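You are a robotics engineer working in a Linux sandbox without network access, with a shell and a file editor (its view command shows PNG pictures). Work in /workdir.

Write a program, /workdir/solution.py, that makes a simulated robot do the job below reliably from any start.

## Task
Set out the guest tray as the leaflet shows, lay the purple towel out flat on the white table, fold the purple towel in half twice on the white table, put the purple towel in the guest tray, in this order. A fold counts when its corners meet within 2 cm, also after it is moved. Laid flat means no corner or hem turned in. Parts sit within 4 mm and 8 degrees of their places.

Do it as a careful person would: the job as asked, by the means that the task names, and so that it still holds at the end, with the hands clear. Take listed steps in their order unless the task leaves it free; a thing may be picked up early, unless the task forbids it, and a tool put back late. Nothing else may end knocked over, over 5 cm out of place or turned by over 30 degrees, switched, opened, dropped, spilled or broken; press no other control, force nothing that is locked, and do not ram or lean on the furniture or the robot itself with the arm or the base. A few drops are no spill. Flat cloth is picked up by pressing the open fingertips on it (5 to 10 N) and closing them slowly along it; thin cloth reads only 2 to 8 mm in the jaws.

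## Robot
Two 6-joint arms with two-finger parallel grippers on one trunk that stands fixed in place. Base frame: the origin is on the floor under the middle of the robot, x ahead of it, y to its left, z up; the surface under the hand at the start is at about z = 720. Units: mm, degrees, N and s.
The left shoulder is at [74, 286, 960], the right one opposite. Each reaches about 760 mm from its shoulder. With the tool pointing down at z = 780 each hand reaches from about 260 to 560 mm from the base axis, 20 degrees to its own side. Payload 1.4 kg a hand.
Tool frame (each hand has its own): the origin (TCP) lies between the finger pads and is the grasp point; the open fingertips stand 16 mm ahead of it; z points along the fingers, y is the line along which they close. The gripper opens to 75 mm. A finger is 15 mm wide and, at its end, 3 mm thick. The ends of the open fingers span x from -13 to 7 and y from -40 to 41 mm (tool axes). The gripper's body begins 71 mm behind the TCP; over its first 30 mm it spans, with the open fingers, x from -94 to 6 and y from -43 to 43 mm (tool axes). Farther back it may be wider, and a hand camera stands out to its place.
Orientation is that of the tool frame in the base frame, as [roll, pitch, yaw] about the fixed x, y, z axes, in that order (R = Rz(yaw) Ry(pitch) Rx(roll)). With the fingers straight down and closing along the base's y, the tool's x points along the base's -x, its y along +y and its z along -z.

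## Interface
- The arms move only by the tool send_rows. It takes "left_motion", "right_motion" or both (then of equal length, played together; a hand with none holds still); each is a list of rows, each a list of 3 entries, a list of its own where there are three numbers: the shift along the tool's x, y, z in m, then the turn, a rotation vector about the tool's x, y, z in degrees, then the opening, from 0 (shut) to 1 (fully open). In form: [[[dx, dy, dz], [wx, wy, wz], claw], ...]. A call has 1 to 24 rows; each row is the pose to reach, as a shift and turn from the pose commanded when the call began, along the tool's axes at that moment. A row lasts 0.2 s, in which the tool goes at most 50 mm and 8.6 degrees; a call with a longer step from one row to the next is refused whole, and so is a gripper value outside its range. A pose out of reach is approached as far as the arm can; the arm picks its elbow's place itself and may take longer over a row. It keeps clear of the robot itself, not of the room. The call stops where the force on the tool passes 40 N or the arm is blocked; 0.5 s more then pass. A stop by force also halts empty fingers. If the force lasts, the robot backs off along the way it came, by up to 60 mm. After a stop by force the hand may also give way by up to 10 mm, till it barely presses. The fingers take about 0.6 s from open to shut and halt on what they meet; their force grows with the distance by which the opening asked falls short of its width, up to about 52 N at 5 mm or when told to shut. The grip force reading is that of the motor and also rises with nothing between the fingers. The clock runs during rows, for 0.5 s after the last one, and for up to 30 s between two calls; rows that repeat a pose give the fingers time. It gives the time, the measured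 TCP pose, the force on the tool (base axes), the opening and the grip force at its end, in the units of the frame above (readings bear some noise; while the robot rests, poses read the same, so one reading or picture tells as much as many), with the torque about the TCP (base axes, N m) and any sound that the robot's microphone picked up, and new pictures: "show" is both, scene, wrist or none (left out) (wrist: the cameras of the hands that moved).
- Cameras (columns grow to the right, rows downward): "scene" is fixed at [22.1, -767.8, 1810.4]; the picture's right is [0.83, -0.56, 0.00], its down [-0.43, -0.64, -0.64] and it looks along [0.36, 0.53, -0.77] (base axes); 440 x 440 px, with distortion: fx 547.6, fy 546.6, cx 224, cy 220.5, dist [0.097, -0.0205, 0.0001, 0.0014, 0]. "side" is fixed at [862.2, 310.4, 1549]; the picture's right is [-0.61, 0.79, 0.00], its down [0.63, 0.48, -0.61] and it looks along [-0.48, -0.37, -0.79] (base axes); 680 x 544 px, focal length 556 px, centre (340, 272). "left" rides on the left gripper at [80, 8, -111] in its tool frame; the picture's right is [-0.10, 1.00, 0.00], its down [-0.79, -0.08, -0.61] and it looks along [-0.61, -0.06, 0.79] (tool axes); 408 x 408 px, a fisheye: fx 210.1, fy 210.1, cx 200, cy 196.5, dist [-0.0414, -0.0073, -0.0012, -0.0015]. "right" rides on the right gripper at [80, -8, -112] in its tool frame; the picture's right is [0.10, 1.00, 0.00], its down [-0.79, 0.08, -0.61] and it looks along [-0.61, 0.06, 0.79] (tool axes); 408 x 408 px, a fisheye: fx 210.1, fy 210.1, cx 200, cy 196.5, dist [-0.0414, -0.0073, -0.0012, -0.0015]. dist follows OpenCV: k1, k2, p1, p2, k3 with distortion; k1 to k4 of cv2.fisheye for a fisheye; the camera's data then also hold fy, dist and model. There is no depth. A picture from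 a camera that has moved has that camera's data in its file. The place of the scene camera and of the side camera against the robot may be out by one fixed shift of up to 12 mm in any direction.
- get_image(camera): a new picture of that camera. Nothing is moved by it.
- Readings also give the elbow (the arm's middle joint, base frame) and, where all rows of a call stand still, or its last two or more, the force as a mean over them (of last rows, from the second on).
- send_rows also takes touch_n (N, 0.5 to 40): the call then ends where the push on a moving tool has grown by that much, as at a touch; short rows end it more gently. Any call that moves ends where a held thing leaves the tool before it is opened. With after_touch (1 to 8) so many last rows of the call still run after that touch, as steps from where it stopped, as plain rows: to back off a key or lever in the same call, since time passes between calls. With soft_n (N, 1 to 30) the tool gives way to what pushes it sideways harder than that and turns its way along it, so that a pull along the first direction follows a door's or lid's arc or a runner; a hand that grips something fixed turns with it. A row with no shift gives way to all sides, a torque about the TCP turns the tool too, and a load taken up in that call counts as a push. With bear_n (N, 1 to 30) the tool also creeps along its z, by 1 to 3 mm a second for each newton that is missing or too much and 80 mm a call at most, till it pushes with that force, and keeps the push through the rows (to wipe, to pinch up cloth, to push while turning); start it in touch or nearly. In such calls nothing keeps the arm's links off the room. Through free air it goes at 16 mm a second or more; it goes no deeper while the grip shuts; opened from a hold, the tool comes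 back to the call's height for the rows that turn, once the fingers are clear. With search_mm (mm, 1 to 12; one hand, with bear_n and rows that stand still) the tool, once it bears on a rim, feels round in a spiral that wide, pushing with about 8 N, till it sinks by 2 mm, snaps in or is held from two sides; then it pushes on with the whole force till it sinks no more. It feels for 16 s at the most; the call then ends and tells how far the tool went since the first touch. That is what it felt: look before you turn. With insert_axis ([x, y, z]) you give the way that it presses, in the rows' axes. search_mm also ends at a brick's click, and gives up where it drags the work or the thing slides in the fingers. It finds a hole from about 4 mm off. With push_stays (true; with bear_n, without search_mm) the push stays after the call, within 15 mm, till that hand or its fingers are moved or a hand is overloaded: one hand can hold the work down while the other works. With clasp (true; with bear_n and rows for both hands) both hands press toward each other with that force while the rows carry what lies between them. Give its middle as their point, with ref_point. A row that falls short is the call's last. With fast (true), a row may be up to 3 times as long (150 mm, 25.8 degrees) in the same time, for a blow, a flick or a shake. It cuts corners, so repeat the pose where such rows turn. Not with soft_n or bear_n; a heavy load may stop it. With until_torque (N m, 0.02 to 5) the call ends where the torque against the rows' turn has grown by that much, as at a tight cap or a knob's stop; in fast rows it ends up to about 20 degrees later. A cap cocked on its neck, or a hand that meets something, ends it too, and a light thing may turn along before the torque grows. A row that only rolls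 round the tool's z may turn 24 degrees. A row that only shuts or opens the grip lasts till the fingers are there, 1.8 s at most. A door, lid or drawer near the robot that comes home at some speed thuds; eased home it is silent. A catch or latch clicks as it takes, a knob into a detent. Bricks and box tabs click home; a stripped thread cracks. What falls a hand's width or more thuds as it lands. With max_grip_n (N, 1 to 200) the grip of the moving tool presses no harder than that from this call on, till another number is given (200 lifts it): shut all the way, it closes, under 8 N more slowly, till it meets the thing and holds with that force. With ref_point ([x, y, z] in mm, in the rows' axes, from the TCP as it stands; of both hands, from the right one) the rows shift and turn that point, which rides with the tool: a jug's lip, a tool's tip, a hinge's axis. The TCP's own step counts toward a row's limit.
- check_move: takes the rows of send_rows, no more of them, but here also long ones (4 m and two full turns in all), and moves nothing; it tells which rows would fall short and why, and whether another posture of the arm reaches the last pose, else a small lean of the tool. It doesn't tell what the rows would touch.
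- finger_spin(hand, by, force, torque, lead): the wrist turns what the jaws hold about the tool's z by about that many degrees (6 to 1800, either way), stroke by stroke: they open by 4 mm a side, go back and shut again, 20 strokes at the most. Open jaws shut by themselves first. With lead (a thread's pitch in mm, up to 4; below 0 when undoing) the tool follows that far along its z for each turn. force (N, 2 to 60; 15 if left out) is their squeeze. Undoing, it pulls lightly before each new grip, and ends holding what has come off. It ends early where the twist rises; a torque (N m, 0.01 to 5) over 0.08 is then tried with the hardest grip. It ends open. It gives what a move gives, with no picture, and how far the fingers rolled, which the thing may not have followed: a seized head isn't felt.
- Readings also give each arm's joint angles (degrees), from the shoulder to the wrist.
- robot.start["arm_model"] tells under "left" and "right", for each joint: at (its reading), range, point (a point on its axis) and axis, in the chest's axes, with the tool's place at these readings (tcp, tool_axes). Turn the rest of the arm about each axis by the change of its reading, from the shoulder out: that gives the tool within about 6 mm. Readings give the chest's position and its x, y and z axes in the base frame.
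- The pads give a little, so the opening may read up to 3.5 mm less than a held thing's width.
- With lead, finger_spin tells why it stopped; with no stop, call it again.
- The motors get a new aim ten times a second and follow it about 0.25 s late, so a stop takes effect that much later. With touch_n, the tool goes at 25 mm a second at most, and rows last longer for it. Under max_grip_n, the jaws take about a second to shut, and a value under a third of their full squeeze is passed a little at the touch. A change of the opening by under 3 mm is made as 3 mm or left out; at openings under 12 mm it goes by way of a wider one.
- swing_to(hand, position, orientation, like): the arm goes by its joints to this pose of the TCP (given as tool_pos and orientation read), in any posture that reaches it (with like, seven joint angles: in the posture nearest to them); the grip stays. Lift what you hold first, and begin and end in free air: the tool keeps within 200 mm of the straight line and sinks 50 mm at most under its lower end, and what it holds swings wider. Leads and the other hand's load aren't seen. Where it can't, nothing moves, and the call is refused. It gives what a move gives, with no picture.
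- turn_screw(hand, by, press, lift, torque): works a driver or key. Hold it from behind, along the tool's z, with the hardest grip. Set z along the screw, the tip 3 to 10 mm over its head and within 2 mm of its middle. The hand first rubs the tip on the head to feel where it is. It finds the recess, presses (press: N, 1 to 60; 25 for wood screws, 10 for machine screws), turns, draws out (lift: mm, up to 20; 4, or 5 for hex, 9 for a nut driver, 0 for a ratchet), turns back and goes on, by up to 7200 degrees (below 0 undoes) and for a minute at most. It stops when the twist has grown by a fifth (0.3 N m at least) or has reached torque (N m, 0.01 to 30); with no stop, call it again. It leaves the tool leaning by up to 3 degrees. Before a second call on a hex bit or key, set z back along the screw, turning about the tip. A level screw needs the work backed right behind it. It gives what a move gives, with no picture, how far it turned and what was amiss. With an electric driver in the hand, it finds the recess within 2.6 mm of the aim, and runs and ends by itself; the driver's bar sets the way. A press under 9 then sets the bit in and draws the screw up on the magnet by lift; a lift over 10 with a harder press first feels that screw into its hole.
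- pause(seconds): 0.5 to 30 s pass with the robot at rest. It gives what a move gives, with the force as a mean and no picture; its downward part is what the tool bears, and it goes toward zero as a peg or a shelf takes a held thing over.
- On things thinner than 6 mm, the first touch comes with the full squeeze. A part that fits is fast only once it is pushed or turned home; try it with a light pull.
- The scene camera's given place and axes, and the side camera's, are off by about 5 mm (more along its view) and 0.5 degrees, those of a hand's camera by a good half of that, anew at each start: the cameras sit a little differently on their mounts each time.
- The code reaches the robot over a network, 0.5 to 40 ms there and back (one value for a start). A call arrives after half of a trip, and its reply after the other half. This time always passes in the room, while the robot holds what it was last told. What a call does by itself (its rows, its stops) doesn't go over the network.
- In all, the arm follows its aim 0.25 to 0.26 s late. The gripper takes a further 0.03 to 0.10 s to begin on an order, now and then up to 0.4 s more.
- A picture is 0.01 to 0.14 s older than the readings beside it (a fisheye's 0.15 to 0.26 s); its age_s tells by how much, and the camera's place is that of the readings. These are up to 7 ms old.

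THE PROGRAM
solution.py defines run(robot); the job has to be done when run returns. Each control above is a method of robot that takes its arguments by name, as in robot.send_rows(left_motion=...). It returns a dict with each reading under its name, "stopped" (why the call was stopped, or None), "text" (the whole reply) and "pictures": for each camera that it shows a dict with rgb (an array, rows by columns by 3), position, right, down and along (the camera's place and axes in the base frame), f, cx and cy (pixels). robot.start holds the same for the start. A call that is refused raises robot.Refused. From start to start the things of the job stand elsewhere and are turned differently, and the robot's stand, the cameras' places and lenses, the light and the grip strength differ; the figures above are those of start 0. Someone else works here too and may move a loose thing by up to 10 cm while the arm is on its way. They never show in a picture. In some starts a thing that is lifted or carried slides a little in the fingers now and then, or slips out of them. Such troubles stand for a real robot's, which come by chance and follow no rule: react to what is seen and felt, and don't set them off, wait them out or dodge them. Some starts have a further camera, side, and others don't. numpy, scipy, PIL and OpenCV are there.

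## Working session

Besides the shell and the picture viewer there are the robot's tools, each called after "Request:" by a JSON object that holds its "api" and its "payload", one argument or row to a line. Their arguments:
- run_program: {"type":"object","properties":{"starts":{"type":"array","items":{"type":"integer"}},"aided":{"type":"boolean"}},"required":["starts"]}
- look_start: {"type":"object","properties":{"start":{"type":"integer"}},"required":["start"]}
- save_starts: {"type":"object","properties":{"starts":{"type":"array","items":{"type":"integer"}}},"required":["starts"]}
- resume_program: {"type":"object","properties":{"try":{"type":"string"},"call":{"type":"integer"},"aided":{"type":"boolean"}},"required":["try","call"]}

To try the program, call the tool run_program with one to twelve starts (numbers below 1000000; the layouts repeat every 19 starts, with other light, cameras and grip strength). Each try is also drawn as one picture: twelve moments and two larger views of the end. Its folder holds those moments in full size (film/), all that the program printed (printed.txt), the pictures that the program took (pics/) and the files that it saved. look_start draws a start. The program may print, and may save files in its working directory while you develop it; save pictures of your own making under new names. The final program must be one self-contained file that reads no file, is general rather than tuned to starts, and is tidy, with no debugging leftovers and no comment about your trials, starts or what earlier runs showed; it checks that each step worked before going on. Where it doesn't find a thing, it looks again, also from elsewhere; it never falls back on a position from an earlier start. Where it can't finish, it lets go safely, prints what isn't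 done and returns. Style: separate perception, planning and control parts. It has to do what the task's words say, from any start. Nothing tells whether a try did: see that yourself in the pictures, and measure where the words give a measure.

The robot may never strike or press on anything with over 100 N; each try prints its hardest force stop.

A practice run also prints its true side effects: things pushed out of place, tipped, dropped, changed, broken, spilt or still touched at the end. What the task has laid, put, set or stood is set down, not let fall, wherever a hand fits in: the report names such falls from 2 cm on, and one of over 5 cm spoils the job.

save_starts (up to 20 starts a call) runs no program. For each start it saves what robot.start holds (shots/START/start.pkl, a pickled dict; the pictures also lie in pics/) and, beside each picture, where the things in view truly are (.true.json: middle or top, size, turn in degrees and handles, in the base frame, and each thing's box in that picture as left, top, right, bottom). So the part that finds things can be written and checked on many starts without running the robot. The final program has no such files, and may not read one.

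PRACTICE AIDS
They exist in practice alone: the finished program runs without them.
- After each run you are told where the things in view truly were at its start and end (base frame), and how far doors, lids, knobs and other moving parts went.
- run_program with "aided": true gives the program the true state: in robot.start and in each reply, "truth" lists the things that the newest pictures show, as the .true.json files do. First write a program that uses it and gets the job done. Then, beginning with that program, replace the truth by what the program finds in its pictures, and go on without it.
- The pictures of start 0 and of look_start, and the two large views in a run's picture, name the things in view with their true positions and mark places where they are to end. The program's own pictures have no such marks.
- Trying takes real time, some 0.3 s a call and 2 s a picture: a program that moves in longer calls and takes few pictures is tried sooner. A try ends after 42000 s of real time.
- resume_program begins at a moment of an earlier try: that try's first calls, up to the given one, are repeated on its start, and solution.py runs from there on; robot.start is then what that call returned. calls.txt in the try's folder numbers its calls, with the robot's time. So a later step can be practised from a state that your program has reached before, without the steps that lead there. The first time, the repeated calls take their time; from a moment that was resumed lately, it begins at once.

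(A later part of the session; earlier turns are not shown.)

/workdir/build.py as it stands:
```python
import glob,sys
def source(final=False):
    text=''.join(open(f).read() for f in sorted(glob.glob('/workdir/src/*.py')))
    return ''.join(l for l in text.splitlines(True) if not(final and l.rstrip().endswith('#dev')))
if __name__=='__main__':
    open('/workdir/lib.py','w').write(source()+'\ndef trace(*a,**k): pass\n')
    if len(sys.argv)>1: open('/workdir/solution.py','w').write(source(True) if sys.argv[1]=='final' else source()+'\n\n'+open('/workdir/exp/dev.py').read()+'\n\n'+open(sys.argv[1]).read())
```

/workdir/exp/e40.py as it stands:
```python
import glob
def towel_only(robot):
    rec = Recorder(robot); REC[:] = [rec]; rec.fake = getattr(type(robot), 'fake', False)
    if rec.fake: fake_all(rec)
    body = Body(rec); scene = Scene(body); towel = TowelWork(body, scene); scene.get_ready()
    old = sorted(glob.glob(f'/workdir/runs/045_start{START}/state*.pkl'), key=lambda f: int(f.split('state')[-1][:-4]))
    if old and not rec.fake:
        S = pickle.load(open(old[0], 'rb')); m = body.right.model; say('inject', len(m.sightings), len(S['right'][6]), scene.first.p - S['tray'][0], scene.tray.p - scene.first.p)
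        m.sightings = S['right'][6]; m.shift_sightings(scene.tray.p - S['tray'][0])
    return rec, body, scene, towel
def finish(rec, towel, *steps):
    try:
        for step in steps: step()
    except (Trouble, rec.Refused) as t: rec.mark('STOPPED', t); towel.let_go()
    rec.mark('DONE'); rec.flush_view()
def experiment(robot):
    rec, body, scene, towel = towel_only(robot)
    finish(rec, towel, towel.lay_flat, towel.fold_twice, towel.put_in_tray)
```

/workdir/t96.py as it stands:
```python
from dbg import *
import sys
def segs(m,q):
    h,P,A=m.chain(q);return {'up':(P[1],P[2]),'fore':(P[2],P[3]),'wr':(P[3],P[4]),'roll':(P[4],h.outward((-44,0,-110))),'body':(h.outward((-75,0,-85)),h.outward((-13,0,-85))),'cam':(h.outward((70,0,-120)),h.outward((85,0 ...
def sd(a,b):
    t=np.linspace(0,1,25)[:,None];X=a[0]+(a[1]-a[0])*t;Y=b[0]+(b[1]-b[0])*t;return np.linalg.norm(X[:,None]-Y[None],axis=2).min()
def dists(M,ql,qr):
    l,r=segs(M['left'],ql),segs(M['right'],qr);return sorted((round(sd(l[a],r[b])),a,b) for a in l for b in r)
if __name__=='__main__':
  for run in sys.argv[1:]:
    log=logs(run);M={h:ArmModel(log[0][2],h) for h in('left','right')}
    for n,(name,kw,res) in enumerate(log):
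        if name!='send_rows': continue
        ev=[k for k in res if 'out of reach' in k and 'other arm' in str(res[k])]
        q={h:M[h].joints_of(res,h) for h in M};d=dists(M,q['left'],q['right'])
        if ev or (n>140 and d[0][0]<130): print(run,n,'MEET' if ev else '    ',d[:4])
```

```bash
cd /workdir; cat src/l_parts.py
```

```text
# =============================================================================
# The job: setting out the tray
# =============================================================================

GRIP_FORCE, FULL_GRIP = 20.0, 200.0
FEATHER_PRESS = 0.5
SLIDE_MARGIN = 25.0
SOAP_PLAY = 3.1
MOST_TROUBLES = 14
MOST_MOVES = 26
# Hand poses from which to look: x and y from the board's middle, z and yaw.
OVER_BOARD = ((10, -180, 955, 0), (0, -170, 945, -80), (20, -40, 945, 0), (90, -150, 940, -20), (0, -290, 955, -30),
              (10, 120, 945, 30), (-40, -60, 930, -70))
OVER_SEATS = ((20, -20, 935, 0), (20, -50, 925, -70), (70, -10, 925, 20)) + OVER_BOARD
# Shifts from the seen middle of a seat with which a part is tried in it.
SEAT_TRIES = [vec(0, 0, 0)] * 2 + [at_height(direction(137.5 * k) * (0.9 + 0.25 * k), 0) for k in range(11)]


class TrayWork:
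    """The right hand sets the parts on their seats in the leaflet's order.

    `placed` are the parts that were seen to sit there, `load` is the one in the fingers, and `held` its pose there.
    `failed` are the hand's poses in grasps that did not work, `doubted` the parts that had to be set again,
    `handled` the last part that the hand went for, and `sights` what it has seen since it last let go of one.
    """

    def __init__(self, body, scene):
        self.scene, self.arm = scene, body.right
        self.parts, self.placed, self.failed, self.doubted = leaflet_parts(), [], [], []
        self.load = self.held = self.handled = None
        self.sights = []

    @property
    def loose(self):
        return [part for part in self.parts if part not in self.placed]

    def set_out(self):
        moves = 0
        for _ in range(MOST_TROUBLES):
            try:
                self.survey(OVER_BOARD if self.loose else OVER_SEATS)
                if not self.loose:
                    break
                while self.loose and moves < MOST_MOVES:
                    moves += 1
                    self.move_part(self.loose[0])
            except Trouble as trouble:
                print(f"Trying again: {trouble}.")
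                trace("TROUBLE", trouble)  #dev
                self.let_go()
        self.arm.jaws(0, max_grip_n=FULL_GRIP)
        if self.loose:
            raise Trouble("these aren't in their places: " + ", ".join(part.name for part in self.loose))

    # Looking

    def sight(self):
        sight = PartSight(self.scene.look(self.arm), self.scene, self.parts)
        for part in self.placed:
            part.pose = self.seat_of(part)
        self.sights = self.sights[-2:] + [sight]
        return sight

    def seat_of(self, part):
        return self.scene.tray @ Pose(part.seat)

    def on_seat(self, part, pose, aside, rise):
        """Whether a part at this pose is no more than so far beside its seat and above it."""
        off, middle = self.seat_of(part).inverse() @ pose, UP * part.shape.height / 2
        shift = off.outward(middle) - middle
        trace("  seat", part.name, shift * 10, round(tilt_of(off), 1), round(wrap(off.yaw, 180)))  #dev
        return norm(shift[:2]) < aside and shift[2] < rise and (part.shape.round or abs(wrap(off.yaw, 180)) < 1.5 * aside)

    def survey(self, viewpoints):
        """Finds the parts anew, from as many viewpoints as that takes. A lid in its place shows that its jar is, too."""
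        covered = [part.base for part in self.placed if part.shape is LID]
        missing = sorted((part for part in self.parts if part not in covered), key=lambda part: part.hue is None)
        self.sights = []
        for count, (x, y, z, yaw) in enumerate(viewpoints):
            self.travel(in_reach(self.arm.model, self.scene.board.outward((x, y, z)), yaw), opening=0)
            self.sight()
            for part in list(missing) if count else ():
                pose = locate(part, self.sights, 30.0 if part in self.placed else 12.0, part is self.handled and part in self.loose)
                if pose is not None:
                    missing.remove(part)
                    part.pose = pose
                    if part in self.placed and not self.on_seat(part, pose, 9.0, 9.0):
                        self.placed.remove(part)
            if not missing:
                return
        self.placed = [part for part in self.placed if part not in missing]
        raise Trouble("these aren't found: " + ", ".join(part.name for part in missing))

    def watch(self, wanted):
        """Keeps up with the loose parts; tells how far the wanted one is from where it was thought to be."""
        sight, before = self.sight(), wanted.pose
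        for part in self.loose:
            level = sight.on_level(part.pose)
            seen = fit_part([sight] if level else self.sights, part, part.pose, sight.freedom(part.pose), (8, 5, 3, 2, 2))
            if level and not seen.sure and seen.in_sight > 60:
                trace("  lost", part.name, seen.agreeing, seen.in_sight)  #dev
                seen = next((found for found in sight.standing(part) if found.sure and sight.vacant(part, found.pose)), seen)
            if seen.sure:
                part.pose = seen.pose
            elif part is wanted and level:
                raise Trouble(f"the {part.name} isn't where it was")
        trace("  watch", wanted.name, (wanted.pose.p - before.p) * 10, part=wanted)  #dev
        return norm(before.step_to(wanted.pose) * vec(1, 1, 1, 0.5, 0.5, 0.5))

    def see_load(self):
        """Sees how the fingers have their load; gives how far the arm's model has it from where the picture does."""
        seen = self.sight()
        found = seen.in_fingers(self.load, self.held)
        if found.sure:
            self.held = seen.view.hand.inverse() @ found.pose
        self.load.pose = seen.view.hand @ self.held
        bias = (self.arm.pose @ self.held).p - self.load.pose.p
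        trace("  load", found.agreeing, found.in_sight, self.held.p * 10, "bias", bias * 10, part=self.load)  #dev
        return bias

    # Moving

    def heed(self, ended, goal):
        """Makes sure that a move has got to its goal, or as good as there."""
        if ended and "left the tool" in ended and self.load:
            name, self.load = self.load.name, None
            raise Trouble(f"the {name} has slipped out of the fingers")
        if ended and not ("out of reach" in ended and norm(self.arm.pose.p - goal.p) < 10):
            raise Trouble(f"a move of the right hand ended early ({ended})")

    def go(self, *waypoints, **options):
        self.heed(self.arm.move(*waypoints, **options), waypoints[-1])

    def ease_to(self, goal, **options):
        self.heed(self.arm.ease_to(goal, **options), goal)

    def way_to(self, goal, opening=0.0):
        """Poses that lead there over all that is in the way."""
        points = hand_points(max(self.arm.width, opening))
        if self.load:
            points = np.vstack([points, self.held.outward(part_points(self.load.shape))])
        around = Surroundings(self.scene, [part for part in self.parts if part is not self.load])
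        return around.way_over(self.arm.model, points, self.arm.pose, goal, SLIDE_MARGIN)

    def travel(self, goal, opening=None):
        self.go(*self.way_to(goal, opening or 0.0), opening=opening, stride=30, dwell=2)

    def reaches(self, hand):
        return self.arm.can_reach(*self.way_to(hand.shifted(UP * 60)), hand.shifted(vec(-5, 0, -3)))

    # Handling a part

    def around(self, part):
        return Surroundings(self.scene, others_of(part, self.parts), part.pose.outward(part_points(part.shape)))

    def plan(self, part, aside=False):
        """The grasp that takes the part to its seat, or else to a free spot where it can be taken better."""
        around, doubtful = self.around(part), []
        spots = around.free_spots(part) + around.lying_spots(part, self.arm.model.base)
        for target in spots if aside else [self.seat_of(part)] + spots:
            for grasp in plan_grasps(part, target, self.arm.model, around, crosswise=target in spots)[:20]:
                hand = part.pose @ grasp.grip
                untried = all(norm(hand.step_to(other)) > 12 for other in self.failed)
                if untried and self.reaches(hand) and (tilt_of(part.pose) < 12 or self.reaches(grasp.target @ grasp.grip)):
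                    trace("plan", part.name, "hand", round(swing_of(self.arm.model, hand)), round(lean_of(hand)), grasp.opening, "to", target.p, round(tilt_of(target)), len(doubtful))  #dev
                    return grasp
                doubtful.append(grasp)
        trace("plan doubtful", part.name, len(doubtful))  #dev
        return doubtful[len(self.failed) % min(len(doubtful), 3)] if doubtful else None

    def make_room(self, part):
        """Sets aside the nearest thing that keeps the fingers from this part."""
        points = part.pose.outward(part_points(part.shape))
        bases = [other.base for other in self.placed]
        gaps = {other: other.shape.distance(other.pose.inward(points)).min() - other.shape.height / 4
                for other in others_of(part, self.parts) if other not in bases}
        for other in sorted(gaps, key=gaps.get):
            if gaps[other] < 40 and self.plan(other, aside=True):
                self.placed = [placed for placed in self.placed if placed is not other]
                return self.move_part(other, aside=True)
        raise Trouble(f"the fingers have no room at the {part.name}")

    def move_part(self, part, aside=False):
        for rider in self.parts:
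            if rider.base is part and part.shape.distance(part.pose.inward(rider.pose.p)) < 10:
                self.placed = [placed for placed in self.placed if placed is not rider]
                return self.move_part(rider, aside=True)
        self.handled = part
        if part.shape is DISH and not aside and self.on_seat(part, part.pose, 9.0, 9.0):
            self.ease_in(part)
            return self.check_seat(part)
        grasp = self.approach(part, aside)
        if grasp is None:
            return self.make_room(part)
        self.take(part, grasp)
        self.failed.pop()
        self.go(self.arm.pose.shifted(UP * 25), stride=10)
        if norm(grasp.target.p - self.seat_of(part).p) > 5:
            self.set_aside(grasp.target)
        else:
            self.insert(part, grasp.target)
            self.check_seat(part)

    def approach(self, part, aside):
        """Brings the open fingers just over the part, wherever it is by then; None if they have no room there."""
        for _ in range(4):
            grasp = self.plan(part, aside)
            if grasp is None:
                return None
            self.failed.append(part.pose @ grasp.grip)
            top = part.pose.outward(part_points(part.shape))[:, 2].max()
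            self.travel(at_level(part.pose @ grasp.grip, max(top + 45, 835)), opening=grasp.opening)
            if self.watch(part) < 8:
                self.go(at_level(part.pose @ grasp.grip, top + FINGERTIP + 8), stride=20, dwell=2)
                if self.watch(part) < 6:
                    return grasp
            self.failed.pop()
        raise Trouble(f"the {part.name} doesn't stay in one place")

    def take(self, part, grasp):
        arm, goal = self.arm, part.pose @ grasp.grip
        arm.settle(at_level(goal, arm.pose.p[2]), tries=2)
        if arm.move(goal, touch_n=7.0) and arm.pose.p[2] > goal.p[2] + 4:
            raise Trouble(f"the fingers met something at the {part.name}")
        arm.settle(goal, tries=2)
        arm.jaws(0, max_grip_n=GRIP_FORCE)
        if not -3.5 < arm.width - grasp.width < 2.5:
            raise Trouble(f"the {part.name} isn't in the fingers")
        self.load, self.held = part, Pose(-goal.inward(arm.pose.p) * vec(1, 0, 1)) @ grasp.grip.inverse()
        trace("shut", arm.width, goal.inward(arm.pose.p) * 10, part=part)  #dev

    def over(self, target, height):
        """The hand's pose that has the load so high over the target, turned about its axis as it is now."""
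        spin = (target.inverse() @ self.load.pose).yaw
        spin = spin if self.load.shape.round else 180.0 * round(spin / 180)
        return (target @ on_floor((0, 0), spin) @ self.held.inverse()).shifted(UP * height)

    def bring(self, target, height):
        """Takes the load to so high over the target, turned about its axis as suits the hand best."""
        poses = [pose for _, pose in spins(self.load, target, self.held, self.arm.model, self.around(self.load))]
        choices = [pose @ self.held.inverse() for pose in poses or [target]]
        self.travel(next((hand for hand in choices if self.reaches(hand)), choices[0]).shifted(UP * height))
        self.see_load()

    def sink(self, target, height, **options):
        """Lowers the load toward this height over the target, with no more than a light push; gives the height reached."""
        goal = self.over(target, height)
        ended = self.arm.move(goal, dwell=2, press=FEATHER_PRESS, touch_n=14.0, **options)
        if ended and "as much as was asked" not in ended:
            self.heed(ended, goal)
        reached = (self.arm.pose @ self.held).p - target.p
        trace("down", reached[2], reached[:2] * 10, self.arm.force)  #dev
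        return reached[2]

    def set_aside(self, spot):
        self.bring(spot, SLIDE_MARGIN)
        self.sink(spot, -6.0, stride=5)
        self.release()

    def insert(self, part, target):
        """Lowers the part into its seat. Where it stays on the rim, it is lifted and tried again."""
        rim = part.depth
        self.bring(target, rim + SLIDE_MARGIN)
        self.ease_to(self.over(self.seat_of(part), max(rim + 5, 15)), tries=1)
        for shift in SEAT_TRIES:
            seat = self.seat_of(part).shifted(shift + self.see_load())
            self.ease_to(self.over(seat, rim + 3))
            if part.shape in (DISH, SOAP):
                return self.set_dish(seat) if part.shape is DISH else self.set_soap(seat)
            if self.sink(seat, rim - 8, stride=4) < max(rim - 4, rim / 2):
                self.sink(seat, -3.0, stride=5)
                return self.release()
            self.go(self.over(seat, max(rim + 6, 15)), dwell=2, press=0)
        raise Trouble(f"the {part.name} doesn't go into its place")

    def set_soap(self, seat):
        """Nothing guides the soap in its dish, so the hand takes out its own drift. The fingertips stay over the rim."""
        height = max(3.0, self.load.depth + 2.5 - self.held.inward(TIP_EDGE)[:, 2].min())
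        self.sink(seat, height, stride=4)
        drift = ((self.arm.pose @ self.held).p - seat.p) * vec(1, 1, 0)
        self.sink(seat.shifted(-0.85 * drift), height + 0.5, rows=2)
        self.release()

    def set_dish(self, seat):
        """The dish gives way in the fingers, so the hand can't feel a rim under it. It is let go and then eased in."""
        arm, dish = self.arm, self.load
        self.sink(seat, 1.0, stride=4)
        self.go(at_level(arm.stand, arm.pose.p[2] + 0.7), rows=2, dwell=1, press=0)
        self.release()
        self.ease_in(dish)

    def ease_in(self, dish):
        """Two fingertips inside the dish push it to all four sides: where it is still on its frame, it drops in."""
        seat = self.seat_of(dish)
        over, inside, *strokes = easing_strokes(self.arm.model, seat)
        self.travel(over, opening=EASING_OPENING)
        self.scene.look(self.arm)
        if self.arm.move(inside, stride=8, dwell=1, touch_n=14.0) and self.arm.pose.p[2] > inside.p[2] + 4:
            raise Trouble(f"the fingers met something in the {dish.name}")
        self.arm.settle(inside, tries=1)
        for stroke in strokes:
            self.go(stroke, stride=4, dwell=1)
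        self.go(inside.shifted(UP * 50), stride=12, dwell=2)
        dish.pose = seat

    def release(self):
        """Opens the fingers and rises. Where a rim keeps them from opening, they first take the load a little higher."""
        arm, part = self.arm, self.load
        opening = min(arm.width + 14.5, FULL_OPENING)
        arm.jaws(opening)
        if arm.width < opening - 4:
            arm.jaws(0)
            self.go(arm.stand.shifted(UP * 6), rows=2, dwell=2, press=0)
            arm.jaws(opening)
        part.pose, self.load, self.sights = arm.pose @ self.held, None, []
        trace("open", arm.width, part=part)  #dev
        self.go(arm.stand.shifted(UP * 48), stride=12, dwell=2, press=0)

    def sits(self, part, sights):
        """Whether these pictures show the part in its seat; each further doubt about it makes for more leeway."""
        leeway, seat = max(self.doubted.count(part) - 1, 0), self.seat_of(part)
        seen = set_down(sights, part)
        trace("check", seen.agreeing, seen.in_sight, part=replace(part, pose=seen.pose))  #dev
        if seen.agreeing < 0.8 * seen.usual_share * seen.in_sight or seen.in_sight < 20:
            return False
        part.pose = seen.pose
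        if not self.on_seat(part, seen.pose, 5.0 + leeway, part.depth / 2 - 1.0 + leeway):
            return False
        if part.shape is SOAP:
            level = fit_part(sights, part, on_floor(seen.pose.p, seen.pose.yaw, seat.p[2]), STANDING, (5, 3, 2, 2))
            return self.on_seat(part, level.pose, SOAP_PLAY + 0.4 * self.doubted.count(part), 1.0)
        return self.on_seat(part, seen.pose, 4.0 + leeway, part.depth) and (part.shape is not DISH or tilt_of(seen.pose) < 3.0 + leeway)

    def check_seat(self, part):
        """A shallow seat, or a doubt, takes a second look from another side."""
        sights = [self.sight()]
        if part.depth < 12 or not self.sits(part, sights):
            yaw = 5.0 if abs(swing_of(self.arm.model, self.arm.pose)) > 40 else -80.0
            self.travel(in_reach(self.arm.model, (max(part.pose.p[0], 300), part.pose.p[1], 880), yaw))
            if not self.sits(part, sights + [self.sight()]):
                self.doubted.append(part)
                raise Trouble(f"the {part.name} isn't seen to sit in its place")
        self.placed.append(part)

    def let_go(self):
        """Sets down what is still in the fingers, on the board if it can, and takes the hand up."""
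        arm = self.arm
        if self.load and arm.width > self.load.shape.grip_width / 2:
            try:
                self.set_aside(self.over(self.around(self.load).free_spots(self.load)[0], 0.0) @ self.held)
            except Trouble:
                if self.load:
                    arm.move(at_level(arm.pose, TABLE), touch_n=5.0)
        self.load = None
        arm.jaws(min(arm.width + 12, FULL_OPENING))
        arm.move(at_level(arm.pose, max(arm.pose.p[2], 860)), stride=15, press=0)
```

```bash
cd /workdir; python build.py exp/e40.py; timeout 500 python dry.py 0 3 | grep -E "=====|CRASH|TROUBLE|STOPPED|DONE"; python build.py final; python -m pyflakes solution.py 2>&1 | head; grep -n "trace\|#dev\|REC\|open(" solution.py | head -20; wc solution.py
```

```text
===== 0
#169 t=233 w=14 DONE
===== 3
#170 t=241 w=13 DONE
python3.13: No module named pyflakes
349:    edges_at(values) gives (trace, normals, in_sight, rate): trace(values) are the outline's pixels, and
356:        trace, normals, in_sight, rate = edges_at(values)
357:        pixels = trace(values)
364:        slopes = np.stack([np.sum((trace(values + 0.1 * axis) - pixels) * normals, axis=1) / 0.1
597:        traces, normals, in_sight, rates = zip(*[sight.edges(part, pose_at, values) for sight in sights])
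599:        return (lambda v: np.vstack([pixels_at(v) for pixels_at in traces]), np.vstack(normals), np.concatenate(in_sight),
  2628  15342 128764 solution.py
```

Request:
{"api": "run_program", "payload": {
  "starts": [266,267,268,269,271,273,275,276,278,281,283,284]
}}

```text
start 266: the program ran to its end; ended at 645 s after 399 calls; force stops 0; side effects: none; picture: runs/055_start266/film.png
truly, at the start (base frame, mm): small shampoo bottle middle [465.0, -385.0, 770.0], turned -83.0 degrees; small conditioner bottle middle [530.0, -315.0, 770.0], turned -84.0 degrees; small body wash bottle middle [530.0, -385.0, 770.0], turned -97.0 degrees; small lotion bottle middle [465.0, -315.0, 770.0], turned -97.0 degrees; china soap dish middle [375.0, -323.0, 736.0], turned -88.0 degrees; guest soap middle [290.0, -395.0, 739.0], turned -92.0 degrees; cotton pad jar middle [387.0, -403.0, 756.0], turned -90.0 degrees; wooden jar lid middle [278.0, -320.0, 737.0], turned -88.0 degrees; purple towel middle [584.0, 277.0, 733.0], its own corners [[713.0, 147.0, 727.0], [669.0, 414.0, 723.0], [427.0, 391.0, 725.0], [495.0, 143.0, 723.0]], 53% lying open; white table top [615.0, -260.0, 720.0], turned -90.0 degrees; guest tray top [405.0, -55.0, 734.0], turned -90.0 degrees; bamboo guest tray middle [405.0, -112.0, 741.0], turned -90.0 degrees; green work board middle [395.0, -190.0, 724.0], turned -90.0 degrees
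truly, at the end (base frame, mm): small shampoo bottle middle [500.0, -173.0, 776.0], turned -174.0 degrees; small conditioner bottle middle [436.0, -173.0, 776.0], turned -119.0 degrees; small body wash bottle middle [373.0, -174.0, 776.0], turned 24.0 degrees; small lotion bottle middle [308.0, -173.0, 776.0], turned -2.0 degrees; china soap dish middle [341.0, -226.0, 742.0], turned -90.0 degrees; guest soap middle [341.0, -225.0, 750.0], turned -90.0 degrees; cotton pad jar middle [468.0, -225.0, 762.0], turned -145.0 degrees; wooden jar lid middle [468.0, -225.0, 792.0], turned -155.0 degrees; purple towel middle [414.0, -55.0, 747.0], its own corners [[499.0, 15.0, 759.0], [503.0, 25.0, 737.0], [502.0, 18.0, 743.0], [502.0, 16.0, 749.0]], 25% lying open; white table top [615.0, -260.0, 720.0], turned -90.0 degrees; guest tray top [405.0, -55.0, 734.0], turned -90.0 degrees; green work board middle [395.0, -190.0, 724.0], turned -90.0 degrees; bamboo guest tray middle [405.0, -112.0, 741.0], turned -90.0 degrees; guest tray leaflet middle [755.0, -262.0, 853.0], turned -97.0 degrees
The tray is set out, and the towel lies folded in it.

start 267: the program ran to its end; ended at 649 s after 400 calls; force stops 0; side effects: none; picture: runs/055_start267/film.png
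truly, at the start (base frame, mm): small shampoo bottle middle [420.0, -409.0, 770.0], turned 45.0 degrees; small conditioner bottle middle [495.0, -301.0, 770.0], turned 177.0 degrees; small body wash bottle middle [480.0, -385.0, 770.0], turned -97.0 degrees; small lotion bottle middle [396.0, -299.0, 770.0], turned -4.0 degrees; china soap dish middle [325.0, -323.0, 736.0], turned -88.0 degrees; guest soap middle [240.0, -395.0, 739.0], turned -92.0 degrees; cotton pad jar middle [337.0, -403.0, 756.0], turned -90.0 degrees; wooden jar lid middle [228.0, -320.0, 737.0], turned -88.0 degrees; purple towel middle [547.0, 276.0, 733.0], its own corners [[581.0, 96.0, 727.0], [695.0, 342.0, 723.0], [482.0, 459.0, 725.0], [399.0, 215.0, 723.0]], 54% lying open; white table top [565.0, -260.0, 720.0], turned -90.0 degrees; guest tray top [355.0, -55.0, 734.0], turned -90.0 degrees; bamboo guest tray middle [355.0, -112.0, 741.0], turned -90.0 degrees; green work board middle [345.0, -190.0, 724.0], turned -90.0 degrees; guest tray leaflet middle [648.0, -135.0, 853.0], turned -89.0 degrees
truly, at the end (base frame, mm): small shampoo bottle middle [451.0, -173.0, 776.0], turned 165.0 degrees; small conditioner bottle middle [387.0, -174.0, 776.0], turned -180.0 degrees; small body wash bottle middle [322.0, -173.0, 776.0], turned -39.0 degrees; small lotion bottle middle [259.0, -173.0, 776.0], turned 72.0 degrees; china soap dish middle [291.0, -226.0, 742.0], turned -90.0 degrees; guest soap middle [291.0, -225.0, 750.0], turned -90.0 degrees; cotton pad jar middle [420.0, -226.0, 762.0], turned -132.0 degrees; wooden jar lid middle [420.0, -226.0, 792.0], turned -111.0 degrees; purple towel middle [360.0, -55.0, 748.0], its own corners [[446.0, 10.0, 758.0], [451.0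, 10.0, 737.0], [447.0, 13.0, 742.0], [445.0, 18.0, 748.0]], 25% lying open; white table top [565.0, -260.0, 720.0], turned -90.0 degrees; guest tray top [355.0, -55.0, 734.0], turned -90.0 degrees; green work board middle [345.0, -190.0, 724.0], turned -90.0 degrees; bamboo guest tray middle [355.0, -112.0, 741.0], turned -90.0 degrees; guest tray leaflet middle [648.0, -135.0, 853.0], turned -89.0 degrees
The tray is set out, and the towel lies folded in it.

start 268: the program ran to its end; ended at 744 s after 451 calls; force stops 0; side effects: none; picture: runs/055_start268/film.png
truly, at the start (base frame, mm): small shampoo bottle middle [415.0, -435.0, 770.0], turned -83.0 degrees; small conditioner bottle middle [488.0, -356.0, 770.0], turned -94.0 degrees; small body wash bottle middle [480.0, -435.0, 770.0], turned -97.0 degrees; small lotion bottle middle [415.0, -365.0, 770.0], turned -97.0 degrees; china soap dish middle [325.0, -373.0, 736.0], turned -88.0 degrees; guest soap middle [240.0, -445.0, 739.0], turned -92.0 degrees; cotton pad jar middle [354.0, -460.0, 756.0], turned -68.0 degrees; wooden jar lid middle [228.0, -370.0, 737.0], turned -88.0 degrees; purple towel middle [569.0, 234.0, 733.0], its own corners [[618.0, 57.0, 727.0], [711.0, 312.0, 723.0], [489.0, 411.0, 725.0], [426.0, 161.0, 723.0]], 54% lying open; white table top [565.0, -310.0, 720.0], turned -90.0 degrees; guest tray top [355.0, -105.0, 734.0], turned -90.0 degrees; bamboo guest tray middle [355.0, -162.0, 741.0], turned -90.0 degrees; green work board middle [345.0, -240.0, 724.0], turned -90.0 degrees
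truly, at the end (base frame, mm): small shampoo bottle middle [450.0, -223.0, 776.0], turned -1.0 degrees; small conditioner bottle middle [386.0, -223.0, 776.0], turned -172.0 degrees; small body wash bottle middle [323.0, -223.0, 776.0], turned 57.0 degrees; small lotion bottle middle [258.0, -223.0, 776.0], turned -84.0 degrees; china soap dish middle [292.0, -276.0, 742.0], turned -90.0 degrees; guest soap middle [290.0, -276.0, 750.0], turned -91.0 degrees; cotton pad jar middle [418.0, -275.0, 762.0], turned -116.0 degrees; wooden jar lid middle [418.0, -275.0, 792.0], turned 133.0 degrees; purple towel middle [361.0, -104.0, 747.0], its own corners [[458.0, -49.0, 753.0], [455.0, -45.0, 737.0], [447.0, -36.0, 742.0], [448.0, -32.0, 751.0]], 26% lying open; white table top [565.0, -310.0, 720.0], turned -90.0 degrees; guest tray top [355.0, -105.0, 734.0], turned -90.0 degrees; green work board middle [345.0, -240.0, 724.0], turned -90.0 degrees; bamboo guest tray middle [355.0, -162.0, 741.0], turned -90.0 degrees; guest tray leaflet middle [666.0, -340.0, 853.0], turned -91.0 degrees
Trying again: the shampoo bottle isn't seen to sit in its place.
The tray is set out, and the towel lies folded in it.

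start 269: the program ran to its end; ended at 641 s after 389 calls; force stops 0; side effects: none; picture: runs/055_start269/film.png
truly, at the start (base frame, mm): small shampoo bottle middle [415.0, -535.0, 770.0], turned -83.0 degrees; small conditioner bottle middle [472.0, -473.0, 770.0], turned -117.0 degrees; small body wash bottle middle [494.0, -548.0, 770.0], turned 58.0 degrees; small lotion bottle middle [415.0, -465.0, 770.0], turned -97.0 degrees; china soap dish middle [325.0, -473.0, 736.0], turned -88.0 degrees; guest soap middle [240.0, -545.0, 739.0], turned -92.0 degrees; cotton pad jar middle [308.0, -548.0, 756.0], turned 90.0 degrees; wooden jar lid middle [228.0, -470.0, 737.0], turned -88.0 degrees; purple towel middle [564.0, 101.0, 733.0], its own corners [[630.0, -70.0, 727.0], [697.0, 193.0, 723.0], [466.0, 270.0, 725.0], [429.0, 14.0, 723.0]], 54% lying open; white table top [565.0, -410.0, 720.0], turned -90.0 degrees; guest tray top [355.0, -205.0, 734.0], turned -90.0 degrees; bamboo guest tray middle [355.0, -262.0, 741.0], turned -90.0 degrees; green work board middle [345.0, -340.0, 724.0], turned -90.0 degrees
truly, at the end (base frame, mm): small shampoo bottle middle [451.0, -322.0, 776.0], turned -82.0 degrees; small conditioner bottle middle [387.0, -322.0, 776.0], turned 158.0 degrees; small body wash bottle middle [322.0, -323.0, 776.0], turned -108.0 degrees; small lotion bottle middle [258.0, -322.0, 776.0], turned -73.0 degrees; china soap dish middle [290.0, -375.0, 742.0], turned -90.0 degrees; guest soap middle [292.0, -374.0, 750.0], turned -90.0 degrees; cotton pad jar middle [420.0, -375.0, 762.0], turned 50.0 degrees; wooden jar lid middle [419.0, -375.0, 792.0], turned -112.0 degrees; purple towel middle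 [361.0, -196.0, 748.0], its own corners [[456.0, -131.0, 762.0], [459.0, -145.0, 737.0], [454.0, -134.0, 747.0], [458.0, -134.0, 753.0]], 25% lying open; white table top [565.0, -410.0, 720.0], turned -90.0 degrees; guest tray top [355.0, -205.0, 734.0], turned -90.0 degrees; green work board middle [345.0, -340.0, 724.0], turned -90.0 degrees; bamboo guest tray middle [355.0, -262.0, 741.0], turned -90.0 degrees; guest tray leaflet middle [680.0, -424.0, 853.0], turned -94.0 degrees
The tray is set out, and the towel lies folded in it.

start 271: the program ran to its end; ended at 635 s after 388 calls; force stops 0; side effects: none; picture: runs/055_start271/film.png
truly, at the start (base frame, mm): small shampoo bottle middle [412.0, -472.0, 770.0], turned -106.0 degrees; small conditioner bottle middle [480.0, -415.0, 770.0], turned -84.0 degrees; small body wash bottle middle [480.0, -485.0, 770.0], turned -97.0 degrees; small lotion bottle middle [415.0, -415.0, 770.0], turned -97.0 degrees; china soap dish middle [325.0, -423.0, 736.0], turned -88.0 degrees; guest soap middle [240.0, -495.0, 739.0], turned -92.0 degrees; cotton pad jar middle [337.0, -503.0, 756.0], turned -90.0 degrees; wooden jar lid middle [228.0, -420.0, 737.0], turned -88.0 degrees; purple towel middle [529.0, 171.0, 733.0], its own corners [[549.0, -11.0, 727.0], [681.0, 226.0, 723.0], [477.0, 358.0, 725.0], [376.0, 121.0, 723.0]], 54% lying open; white table top [565.0, -360.0, 720.0], turned -90.0 degrees; guest tray top [355.0, -155.0, 734.0], turned -90.0 degrees; bamboo guest tray middle [355.0, -212.0, 741.0], turned -90.0 degrees; green work board middle [345.0, -290.0, 724.0], turned -90.0 degrees
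truly, at the end (base frame, mm): small shampoo bottle middle [450.0, -273.0, 776.0], turned -65.0 degrees; small conditioner bottle middle [387.0, -273.0, 776.0], turned -51.0 degrees; small body wash bottle middle [322.0, -273.0, 776.0], turned -170.0 degrees; small lotion bottle middle [258.0, -273.0, 776.0], turned -81.0 degrees; china soap dish middle [292.0, -325.0, 742.0], turned -90.0 degrees; guest soap middle [291.0, -326.0, 750.0], turned -92.0 degrees; cotton pad jar middle [419.0, -326.0, 762.0], turned -134.0 degrees; wooden jar lid middle [419.0, -326.0, 792.0], turned -105.0 degrees; purple towel middle [363.0, -147.0, 748.0], its own corners [[456.0, -82.0, 754.0], [454.0, -80.0, 737.0], [457.0, -87.0, 742.0], [457.0, -76.0, 748.0]], 25% lying open; white table top [565.0, -360.0, 720.0], turned -90.0 degrees; guest tray top [355.0, -155.0, 734.0], turned -90.0 degrees; green work board middle [345.0, -290.0, 724.0], turned -90.0 degrees; bamboo guest tray middle [355.0, -212.0, 741.0], turned -90.0 degrees; guest tray leaflet middle [673.0, -268.0, 853.0], turned -99.0 degrees
The tray is set out, and the towel lies folded in it.

start 273: the program ran to its end; ended at 692 s after 422 calls; force stops 0; side effects: none; picture: runs/055_start273/film.png
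truly, at the start (base frame, mm): small shampoo bottle middle [402.0, -365.0, 770.0], turned -173.0 degrees; small conditioner bottle middle [480.0, -265.0, 770.0], turned -84.0 degrees; small body wash bottle middle [480.0, -335.0, 770.0], turned -97.0 degrees; small lotion bottle middle [415.0, -265.0, 770.0], turned -97.0 degrees; china soap dish middle [325.0, -273.0, 736.0], turned -88.0 degrees; guest soap middle [240.0, -345.0, 739.0], turned -92.0 degrees; cotton pad jar middle [337.0, -353.0, 756.0], turned -90.0 degrees; wooden jar lid middle [228.0, -270.0, 737.0], turned -88.0 degrees; purple towel middle [464.0, 329.0, 733.0], its own corners [[498.0, 149.0, 727.0], [612.0, 396.0, 723.0], [398.0, 512.0, 725.0], [316.0, 268.0, 723.0]], 54% lying open; white table top [565.0, -210.0, 720.0], turned -90.0 degrees; guest tray top [355.0, -5.0, 734.0], turned -90.0 degrees; bamboo guest tray middle [355.0, -62.0, 741.0], turned -90.0 degrees; green work board middle [345.0, -140.0, 724.0], turned -90.0 degrees; guest tray leaflet middle [671.0, -221.0, 853.0], turned -104.0 degrees
truly, at the end (base frame, mm): small shampoo bottle middle [451.0, -123.0, 776.0], turned -96.0 degrees; small conditioner bottle middle [387.0, -123.0, 776.0], turned -55.0 degrees; small body wash bottle middle [322.0, -123.0, 776.0], turned 57.0 degrees; small lotion bottle middle [258.0, -123.0, 776.0], turned -10.0 degrees; china soap dish middle [292.0, -177.0, 742.0], turned 90.0 degrees; guest soap middle [291.0, -177.0, 750.0], turned -90.0 degrees; cotton pad jar middle [419.0, -175.0, 762.0], turned -160.0 degrees; wooden jar lid middle [419.0, -176.0, 792.0], turned 150.0 degrees; purple towel middle [358.0, -3.0, 748.0], its own corners [[445.0, 74.0, 761.0], [448.0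, 68.0, 737.0], [443.0, 70.0, 742.0], [446.0, 72.0, 750.0]], 25% lying open; white table top [565.0, -210.0, 720.0], turned -90.0 degrees; guest tray top [355.0, -5.0, 734.0], turned -90.0 degrees; green work board middle [345.0, -140.0, 724.0], turned -90.0 degrees; bamboo guest tray middle [355.0, -62.0, 741.0], turned -90.0 degrees; guest tray leaflet middle [671.0, -221.0, 853.0], turned -104.0 degrees
The tray is set out, and the towel lies folded in it.

start 275: the program ran to its end; ended at 667 s after 403 calls; force stops 0; side effects: none; picture: runs/055_start275/film.png
truly, at the start (base frame, mm): small shampoo bottle middle [515.0, -335.0, 770.0], turned -83.0 degrees; small conditioner bottle middle [580.0, -265.0, 770.0], turned -84.0 degrees; small body wash bottle middle [580.0, -335.0, 770.0], turned -97.0 degrees; small lotion bottle middle [515.0, -265.0, 770.0], turned -97.0 degrees; china soap dish middle [425.0, -273.0, 736.0], turned -88.0 degrees; guest soap middle [367.0, -366.0, 739.0], turned 102.0 degrees; cotton pad jar middle [437.0, -353.0, 756.0], turned -90.0 degrees; wooden jar lid middle [328.0, -270.0, 737.0], turned -88.0 degrees; purple towel middle [586.0, 359.0, 733.0], its own corners [[662.0, 192.0, 727.0], [714.0, 458.0, 723.0], [479.0, 522.0, 725.0], [456.0, 265.0, 723.0]], 54% lying open; white table top [665.0, -210.0, 720.0], turned -90.0 degrees; guest tray top [455.0, -5.0, 734.0], turned -90.0 degrees; bamboo guest tray middle [455.0, -62.0, 741.0], turned -90.0 degrees; green work board middle [445.0, -140.0, 724.0], turned -90.0 degrees
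truly, at the end (base frame, mm): small shampoo bottle middle [552.0, -123.0, 776.0], turned -53.0 degrees; small conditioner bottle middle [486.0, -123.0, 776.0], turned 6.0 degrees; small body wash bottle middle [423.0, -124.0, 776.0], turned -4.0 degrees; small lotion bottle middle [358.0, -123.0, 776.0], turned -79.0 degrees; china soap dish middle [390.0, -176.0, 742.0], turned 90.0 degrees; guest soap middle [390.0, -177.0, 750.0], turned -90.0 degrees; cotton pad jar middle [518.0, -176.0, 762.0], turned -168.0 degrees; wooden jar lid middle [518.0, -176.0, 792.0], turned 178.0 degrees; purple towel middle [462.0, -7.0, 747.0], its own corners [[543.0, 70.0, 757.0], [553.0, 59.0, 737.0], [547.0, 68.0, 741.0], [544.0, 74.0, 749.0]], 26% lying open; white table top [665.0, -210.0, 720.0], turned -90.0 degrees; guest tray top [455.0, -5.0, 734.0], turned -90.0 degrees; green work board middle [445.0, -140.0, 724.0], turned -90.0 degrees; bamboo guest tray middle [455.0, -62.0, 741.0], turned -90.0 degrees; guest tray leaflet middle [742.0, -105.0, 853.0], turned -89.0 degrees
Trying again: the soap isn't seen to sit in its place.
The tray is set out, and the towel lies folded in it.

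start 276: the program ran to its end; ended at 666 s after 426 calls; force stops 0; side effects: none; picture: runs/055_start276/film.png
truly, at the start (base frame, mm): small shampoo bottle middle [421.0, -505.0, 770.0], turned -33.0 degrees; small conditioner bottle middle [480.0, -415.0, 770.0], turned -84.0 degrees; small body wash bottle middle [480.0, -485.0, 770.0], turned -97.0 degrees; small lotion bottle middle [415.0, -415.0, 770.0], turned -97.0 degrees; china soap dish middle [325.0, -423.0, 736.0], turned -88.0 degrees; guest soap middle [240.0, -495.0, 739.0], turned -92.0 degrees; cotton pad jar middle [337.0, -503.0, 756.0], turned -90.0 degrees; wooden jar lid middle [228.0, -420.0, 737.0], turned -88.0 degrees; purple towel middle [490.0, 188.0, 733.0], its own corners [[517.0, 7.0, 727.0], [640.0, 249.0, 723.0], [431.0, 374.0, 725.0], [340.0, 132.0, 723.0]], 54% lying open; white table top [565.0, -360.0, 720.0], turned -90.0 degrees; guest tray top [355.0, -155.0, 734.0], turned -90.0 degrees; bamboo guest tray middle [355.0, -212.0, 741.0], turned -90.0 degrees; green work board middle [345.0, -290.0, 724.0], turned -90.0 degrees
truly, at the end (base frame, mm): small shampoo bottle middle [450.0, -273.0, 776.0], turned -1.0 degrees; small conditioner bottle middle [387.0, -273.0, 776.0], turned -57.0 degrees; small body wash bottle middle [322.0, -273.0, 776.0], turned -62.0 degrees; small lotion bottle middle [258.0, -273.0, 776.0], turned -84.0 degrees; china soap dish middle [292.0, -326.0, 742.0], turned -90.0 degrees; guest soap middle [290.0, -327.0, 750.0], turned -90.0 degrees; cotton pad jar middle [420.0, -325.0, 762.0], turned -117.0 degrees; wooden jar lid middle [419.0, -326.0, 792.0], turned 154.0 degrees; purple towel middle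 [363.0, -153.0, 747.0], its own corners [[454.0, -91.0, 754.0], [454.0, -85.0, 737.0], [448.0, -79.0, 741.0], [453.0, -85.0, 748.0]], 26% lying open; white table top [565.0, -360.0, 720.0], turned -90.0 degrees; guest tray top [355.0, -155.0, 734.0], turned -90.0 degrees; green work board middle [345.0, -290.0, 724.0], turned -90.0 degrees; bamboo guest tray middle [355.0, -212.0, 741.0], turned -90.0 degrees; guest tray leaflet middle [639.0, -300.0, 853.0], turned -88.0 degrees
The tray is set out, and the towel lies folded in it.

start 278: the program ran to its end; ended at 678 s after 414 calls; force stops 0; side effects: none; picture: runs/055_start278/film.png
truly, at the start (base frame, mm): small shampoo bottle middle [407.0, -429.0, 770.0], turned -24.0 degrees; small conditioner bottle middle [475.0, -351.0, 770.0], turned 54.0 degrees; small body wash bottle middle [480.0, -435.0, 770.0], turned -97.0 degrees; small lotion bottle middle [415.0, -365.0, 770.0], turned -97.0 degrees; china soap dish middle [325.0, -373.0, 736.0], turned -88.0 degrees; guest soap middle [240.0, -445.0, 739.0], turned -92.0 degrees; cotton pad jar middle [337.0, -453.0, 756.0], turned -90.0 degrees; wooden jar lid middle [228.0, -370.0, 737.0], turned -88.0 degrees; purple towel middle [529.0, 217.0, 733.0], its own corners [[585.0, 42.0, 727.0], [668.0, 300.0, 723.0], [442.0, 391.0, 725.0], [389.0, 138.0, 723.0]], 54% lying open; white table top [565.0, -310.0, 720.0], turned -90.0 degrees; guest tray top [355.0, -105.0, 734.0], turned -90.0 degrees; bamboo guest tray middle [355.0, -162.0, 741.0], turned -90.0 degrees; green work board middle [345.0, -240.0, 724.0], turned -90.0 degrees
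truly, at the end (base frame, mm): small shampoo bottle middle [451.0, -224.0, 776.0], turned 84.0 degrees; small conditioner bottle middle [387.0, -223.0, 776.0], turned -12.0 degrees; small body wash bottle middle [322.0, -223.0, 776.0], turned -38.0 degrees; small lotion bottle middle [258.0, -224.0, 776.0], turned 12.0 degrees; china soap dish middle [292.0, -277.0, 742.0], turned -90.0 degrees; guest soap middle [290.0, -276.0, 750.0], turned -90.0 degrees; cotton pad jar middle [419.0, -276.0, 762.0], turned -139.0 degrees; wooden jar lid middle [419.0, -276.0, 792.0], turned -105.0 degrees; purple towel middle [360.0, -99.0, 747.0], its own corners [[451.0, -41.0, 758.0], [453.0, -35.0, 737.0], [447.0, -31.0, 742.0], [446.0, -27.0, 748.0]], 26% lying open; white table top [565.0, -310.0, 720.0], turned -90.0 degrees; guest tray top [355.0, -105.0, 734.0], turned -90.0 degrees; green work board middle [345.0, -240.0, 724.0], turned -90.0 degrees; bamboo guest tray middle [355.0, -162.0, 741.0], turned -90.0 degrees; guest tray leaflet middle [651.0, -344.0, 853.0], turned -91.0 degrees
The tray is set out, and the towel lies folded in it.

start 281: the program ran to its end; ended at 814 s after 443 calls; force stops 0; side effects: none; picture: runs/055_start281/film.png
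truly, at the start (base frame, mm): small shampoo bottle middle [465.0, -485.0, 770.0], turned -83.0 degrees; small conditioner bottle middle [536.0, -403.0, 770.0], turned 105.0 degrees; small body wash bottle middle [531.0, -505.0, 770.0], turned 138.0 degrees; small lotion bottle middle [448.0, -434.0, 770.0], turned -6.0 degrees; china soap dish middle [375.0, -423.0, 736.0], turned -88.0 degrees; guest soap middle [290.0, -495.0, 739.0], turned -92.0 degrees; cotton pad jar middle [387.0, -503.0, 756.0], turned -90.0 degrees; wooden jar lid middle [278.0, -420.0, 737.0], turned -88.0 degrees; purple towel middle [588.0, 177.0, 733.0], its own corners [[658.0, 8.0, 727.0], [719.0, 272.0, 723.0], [486.0, 343.0, 725.0], [455.0, 87.0, 723.0]], 54% lying open; white table top [615.0, -360.0, 720.0], turned -90.0 degrees; guest tray top [405.0, -155.0, 734.0], turned -90.0 degrees; bamboo guest tray middle [405.0, -212.0, 741.0], turned -90.0 degrees; green work board middle [395.0, -290.0, 724.0], turned -90.0 degrees
truly, at the end (base frame, mm): small shampoo bottle middle [501.0, -273.0, 776.0], turned 10.0 degrees; small conditioner bottle middle [437.0, -273.0, 776.0], turned 109.0 degrees; small body wash bottle middle [373.0, -273.0, 776.0], turned -134.0 degrees; small lotion bottle middle [309.0, -273.0, 776.0], turned -61.0 degrees; china soap dish middle [342.0, -327.0, 742.0], turned -90.0 degrees; guest soap middle [341.0, -326.0, 750.0], turned -89.0 degrees; cotton pad jar middle [470.0, -327.0, 762.0], turned -129.0 degrees; wooden jar lid middle [469.0, -327.0, 792.0], turned -129.0 degrees; purple towel middle [413.0, -151.0, 748.0], its own corners [[505.0, -92.0, 756.0], [503.0, -84.0, 737.0], [498.0, -82.0, 742.0], [508.0, -90.0, 747.0]], 25%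 lying open; white table top [615.0, -360.0, 720.0], turned -90.0 degrees; guest tray top [405.0, -155.0, 734.0], turned -90.0 degrees; green work board middle [395.0, -290.0, 724.0], turned -90.0 degrees; guest tray leaflet middle [736.0, -355.0, 853.0], turned -75.0 degrees; bamboo guest tray middle [405.0, -212.0, 741.0], turned -90.0 degrees
Trying again: the lotion bottle isn't seen to sit in its place.
The tray is set out, and the towel lies folded in it.

start 283: the program ran to its end; ended at 1396 s after 418 calls; force stops 0; side effects: none; picture: runs/055_start283/film.png
truly, at the start (base frame, mm): small shampoo bottle middle [415.0, -485.0, 770.0], turned -83.0 degrees; small conditioner bottle middle [480.0, -415.0, 770.0], turned -84.0 degrees; small body wash bottle middle [461.0, -468.0, 770.0], turned 93.0 degrees; small lotion bottle middle [415.0, -415.0, 770.0], turned -97.0 degrees; china soap dish middle [325.0, -423.0, 736.0], turned -88.0 degrees; guest soap middle [262.0, -506.0, 739.0], turned 169.0 degrees; cotton pad jar middle [337.0, -503.0, 756.0], turned -90.0 degrees; wooden jar lid middle [228.0, -420.0, 737.0], turned -88.0 degrees; purple towel middle [559.0, 180.0, 733.0], its own corners [[576.0, -3.0, 727.0], [712.0, 232.0, 723.0], [511.0, 368.0, 725.0], [406.0, 132.0, 723.0]], 54% lying open; white table top [565.0, -360.0, 720.0], turned -90.0 degrees; guest tray top [355.0, -155.0, 734.0], turned -90.0 degrees; bamboo guest tray middle [355.0, -212.0, 741.0], turned -90.0 degrees; green work board middle [345.0, -290.0, 724.0], turned -90.0 degrees
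truly, at the end (base frame, mm): small shampoo bottle middle [450.0, -273.0, 776.0], turned -37.0 degrees; small conditioner bottle middle [386.0, -273.0, 776.0], turned -147.0 degrees; small body wash bottle middle [322.0, -273.0, 776.0], turned -156.0 degrees; small lotion bottle middle [259.0, -274.0, 776.0], turned -78.0 degrees; china soap dish middle [291.0, -325.0, 742.0], turned -91.0 degrees; guest soap middle [289.0, -326.0, 750.0], turned 89.0 degrees; cotton pad jar middle [283.0, -706.0, 744.0], turned 51.0 degrees; wooden jar lid middle [228.0, -420.0, 737.0], turned -88.0 degrees; purple towel middle [559.0, 180.0, 733.0], its own corners [[576.0, -3.0, 727.0], [712.0, 232.0, 723.0], [511.0, 368.0, 725.0], [406.0, 132.0, 723.0]], 54% lying open; white table top [565.0, -360.0, 720.0], turned -90.0 degrees; guest tray top [355.0, -155.0, 734.0], turned -90.0 degrees; green work board middle [345.0, -290.0, 724.0], turned -90.0 degrees; bamboo guest tray middle [355.0, -212.0, 741.0], turned -90.0 degrees; guest tray leaflet middle [698.0, -356.0, 853.0], turned -74.0 degrees
Trying again: the jar has slipped out of the fingers.
Trying again: these aren't found: jar.
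Trying again: these aren't found: jar.
Trying again: these aren't found: jar.
Trying again: these aren't found: jar.
Trying again: these aren't found: jar.
Trying again: these aren't found: jar.
Trying again: these aren't found: jar.
Trying again: these aren't found: jar.
Trying again: these aren't found: jar.
Trying again: the jar isn't in the fingers.
Trying again: these aren't found: lotion bottle.
Trying again: these aren't found: lotion bottle, jar.
Trying again: these aren't found: lotion bottle.
Stopped at setting out the tray: these aren't in their places: lotion bottle, jar, lid. Not done: setting out the tray, laying the towel flat, folding the towel twice, putting the towel in the tray, checking the tray.

start 284: the program ran to its end; ended at 735 s after 442 calls; force stops 0; side effects: none; picture: runs/055_start284/film.png
truly, at the start (base frame, mm): small shampoo bottle middle [428.0, -343.0, 770.0], turned 45.0 degrees; small conditioner bottle middle [480.0, -265.0, 770.0], turned -84.0 degrees; small body wash bottle middle [491.0, -368.0, 770.0], turned 47.0 degrees; small lotion bottle middle [415.0, -265.0, 770.0], turned -97.0 degrees; china soap dish middle [325.0, -273.0, 736.0], turned -88.0 degrees; guest soap middle [272.0, -354.0, 739.0], turned -6.0 degrees; cotton pad jar middle [337.0, -353.0, 756.0], turned -90.0 degrees; wooden jar lid middle [228.0, -270.0, 737.0], turned -88.0 degrees; purple towel middle [481.0, 336.0, 733.0], its own corners [[573.0, 177.0, 727.0], [598.0, 447.0, 723.0], [358.0, 486.0, 725.0], [362.0, 228.0, 723.0]], 53% lying open; white table top [565.0, -210.0, 720.0], turned -90.0 degrees; guest tray top [355.0, -5.0, 734.0], turned -90.0 degrees; bamboo guest tray middle [355.0, -62.0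, 741.0], turned -90.0 degrees; green work board middle [345.0, -140.0, 724.0], turned -90.0 degrees
truly, at the end (base frame, mm): small shampoo bottle middle [451.0, -123.0, 776.0], turned 131.0 degrees; small conditioner bottle middle [386.0, -123.0, 776.0], turned 35.0 degrees; small body wash bottle middle [322.0, -124.0, 776.0], turned -146.0 degrees; small lotion bottle middle [259.0, -124.0, 776.0], turned -5.0 degrees; china soap dish middle [291.0, -177.0, 742.0], turned 90.0 degrees; guest soap middle [292.0, -176.0, 750.0], turned -91.0 degrees; cotton pad jar middle [418.0, -176.0, 762.0], turned -154.0 degrees; wooden jar lid middle [419.0, -176.0, 792.0], turned 137.0 degrees; purple towel middle [361.0, -5.0, 747.0], its own corners [[448.0, 62.0, 760.0], [451.0, 69.0, 737.0], [448.0, 70.0, 743.0], [447.0, 74.0, 755.0]], 26% lying open; white table top [565.0, -210.0, 720.0], turned -90.0 degrees; guest tray top [355.0, -5.0, 734.0], turned -90.0 degrees; green work board middle [345.0, -140.0, 724.0], turned -90.0 degrees; bamboo guest tray middle [355.0, -62.0, 741.0], turned -90.0 degrees; guest tray leaflet middle [646.0, -248.0, 853.0], turned -88.0 degrees
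Trying again: the conditioner bottle has slipped out of the fingers.
The tray is set out, and the towel lies folded in it.
```

```bash
cd /workdir; ls runs | tail -14; ls runs/055_start283; cat runs/055_start283/printed.txt | head -30; cp solution.py tmp/solution_055.py
```

```text
054_start261
054_start263
055_start266
055_start267
055_start268
055_start269
055_start271
055_start273
055_start275
055_start276
055_start278
055_start281
055_start283
055_start284
calls.txt
film
film.png
pics
printed.txt
solution.py
Trying again: the jar has slipped out of the fingers.
Trying again: these aren't found: jar.
Trying again: these aren't found: jar.
Trying again: these aren't found: jar.
Trying again: these aren't found: jar.
Trying again: these aren't found: jar.
Trying again: these aren't found: jar.
Trying again: these aren't found: jar.
Trying again: these aren't found: jar.
Trying again: these aren't found: jar.
Trying again: the jar isn't in the fingers.
Trying again: these aren't found: lotion bottle.
Trying again: these aren't found: lotion bottle, jar.
Trying again: these aren't found: lotion bottle.
Stopped at setting out the tray: these aren't in their places: lotion bottle, jar, lid. Not done: setting out the tray, laying the towel flat, folding the towel twice, putting the towel in the tray, checking the tray.
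```

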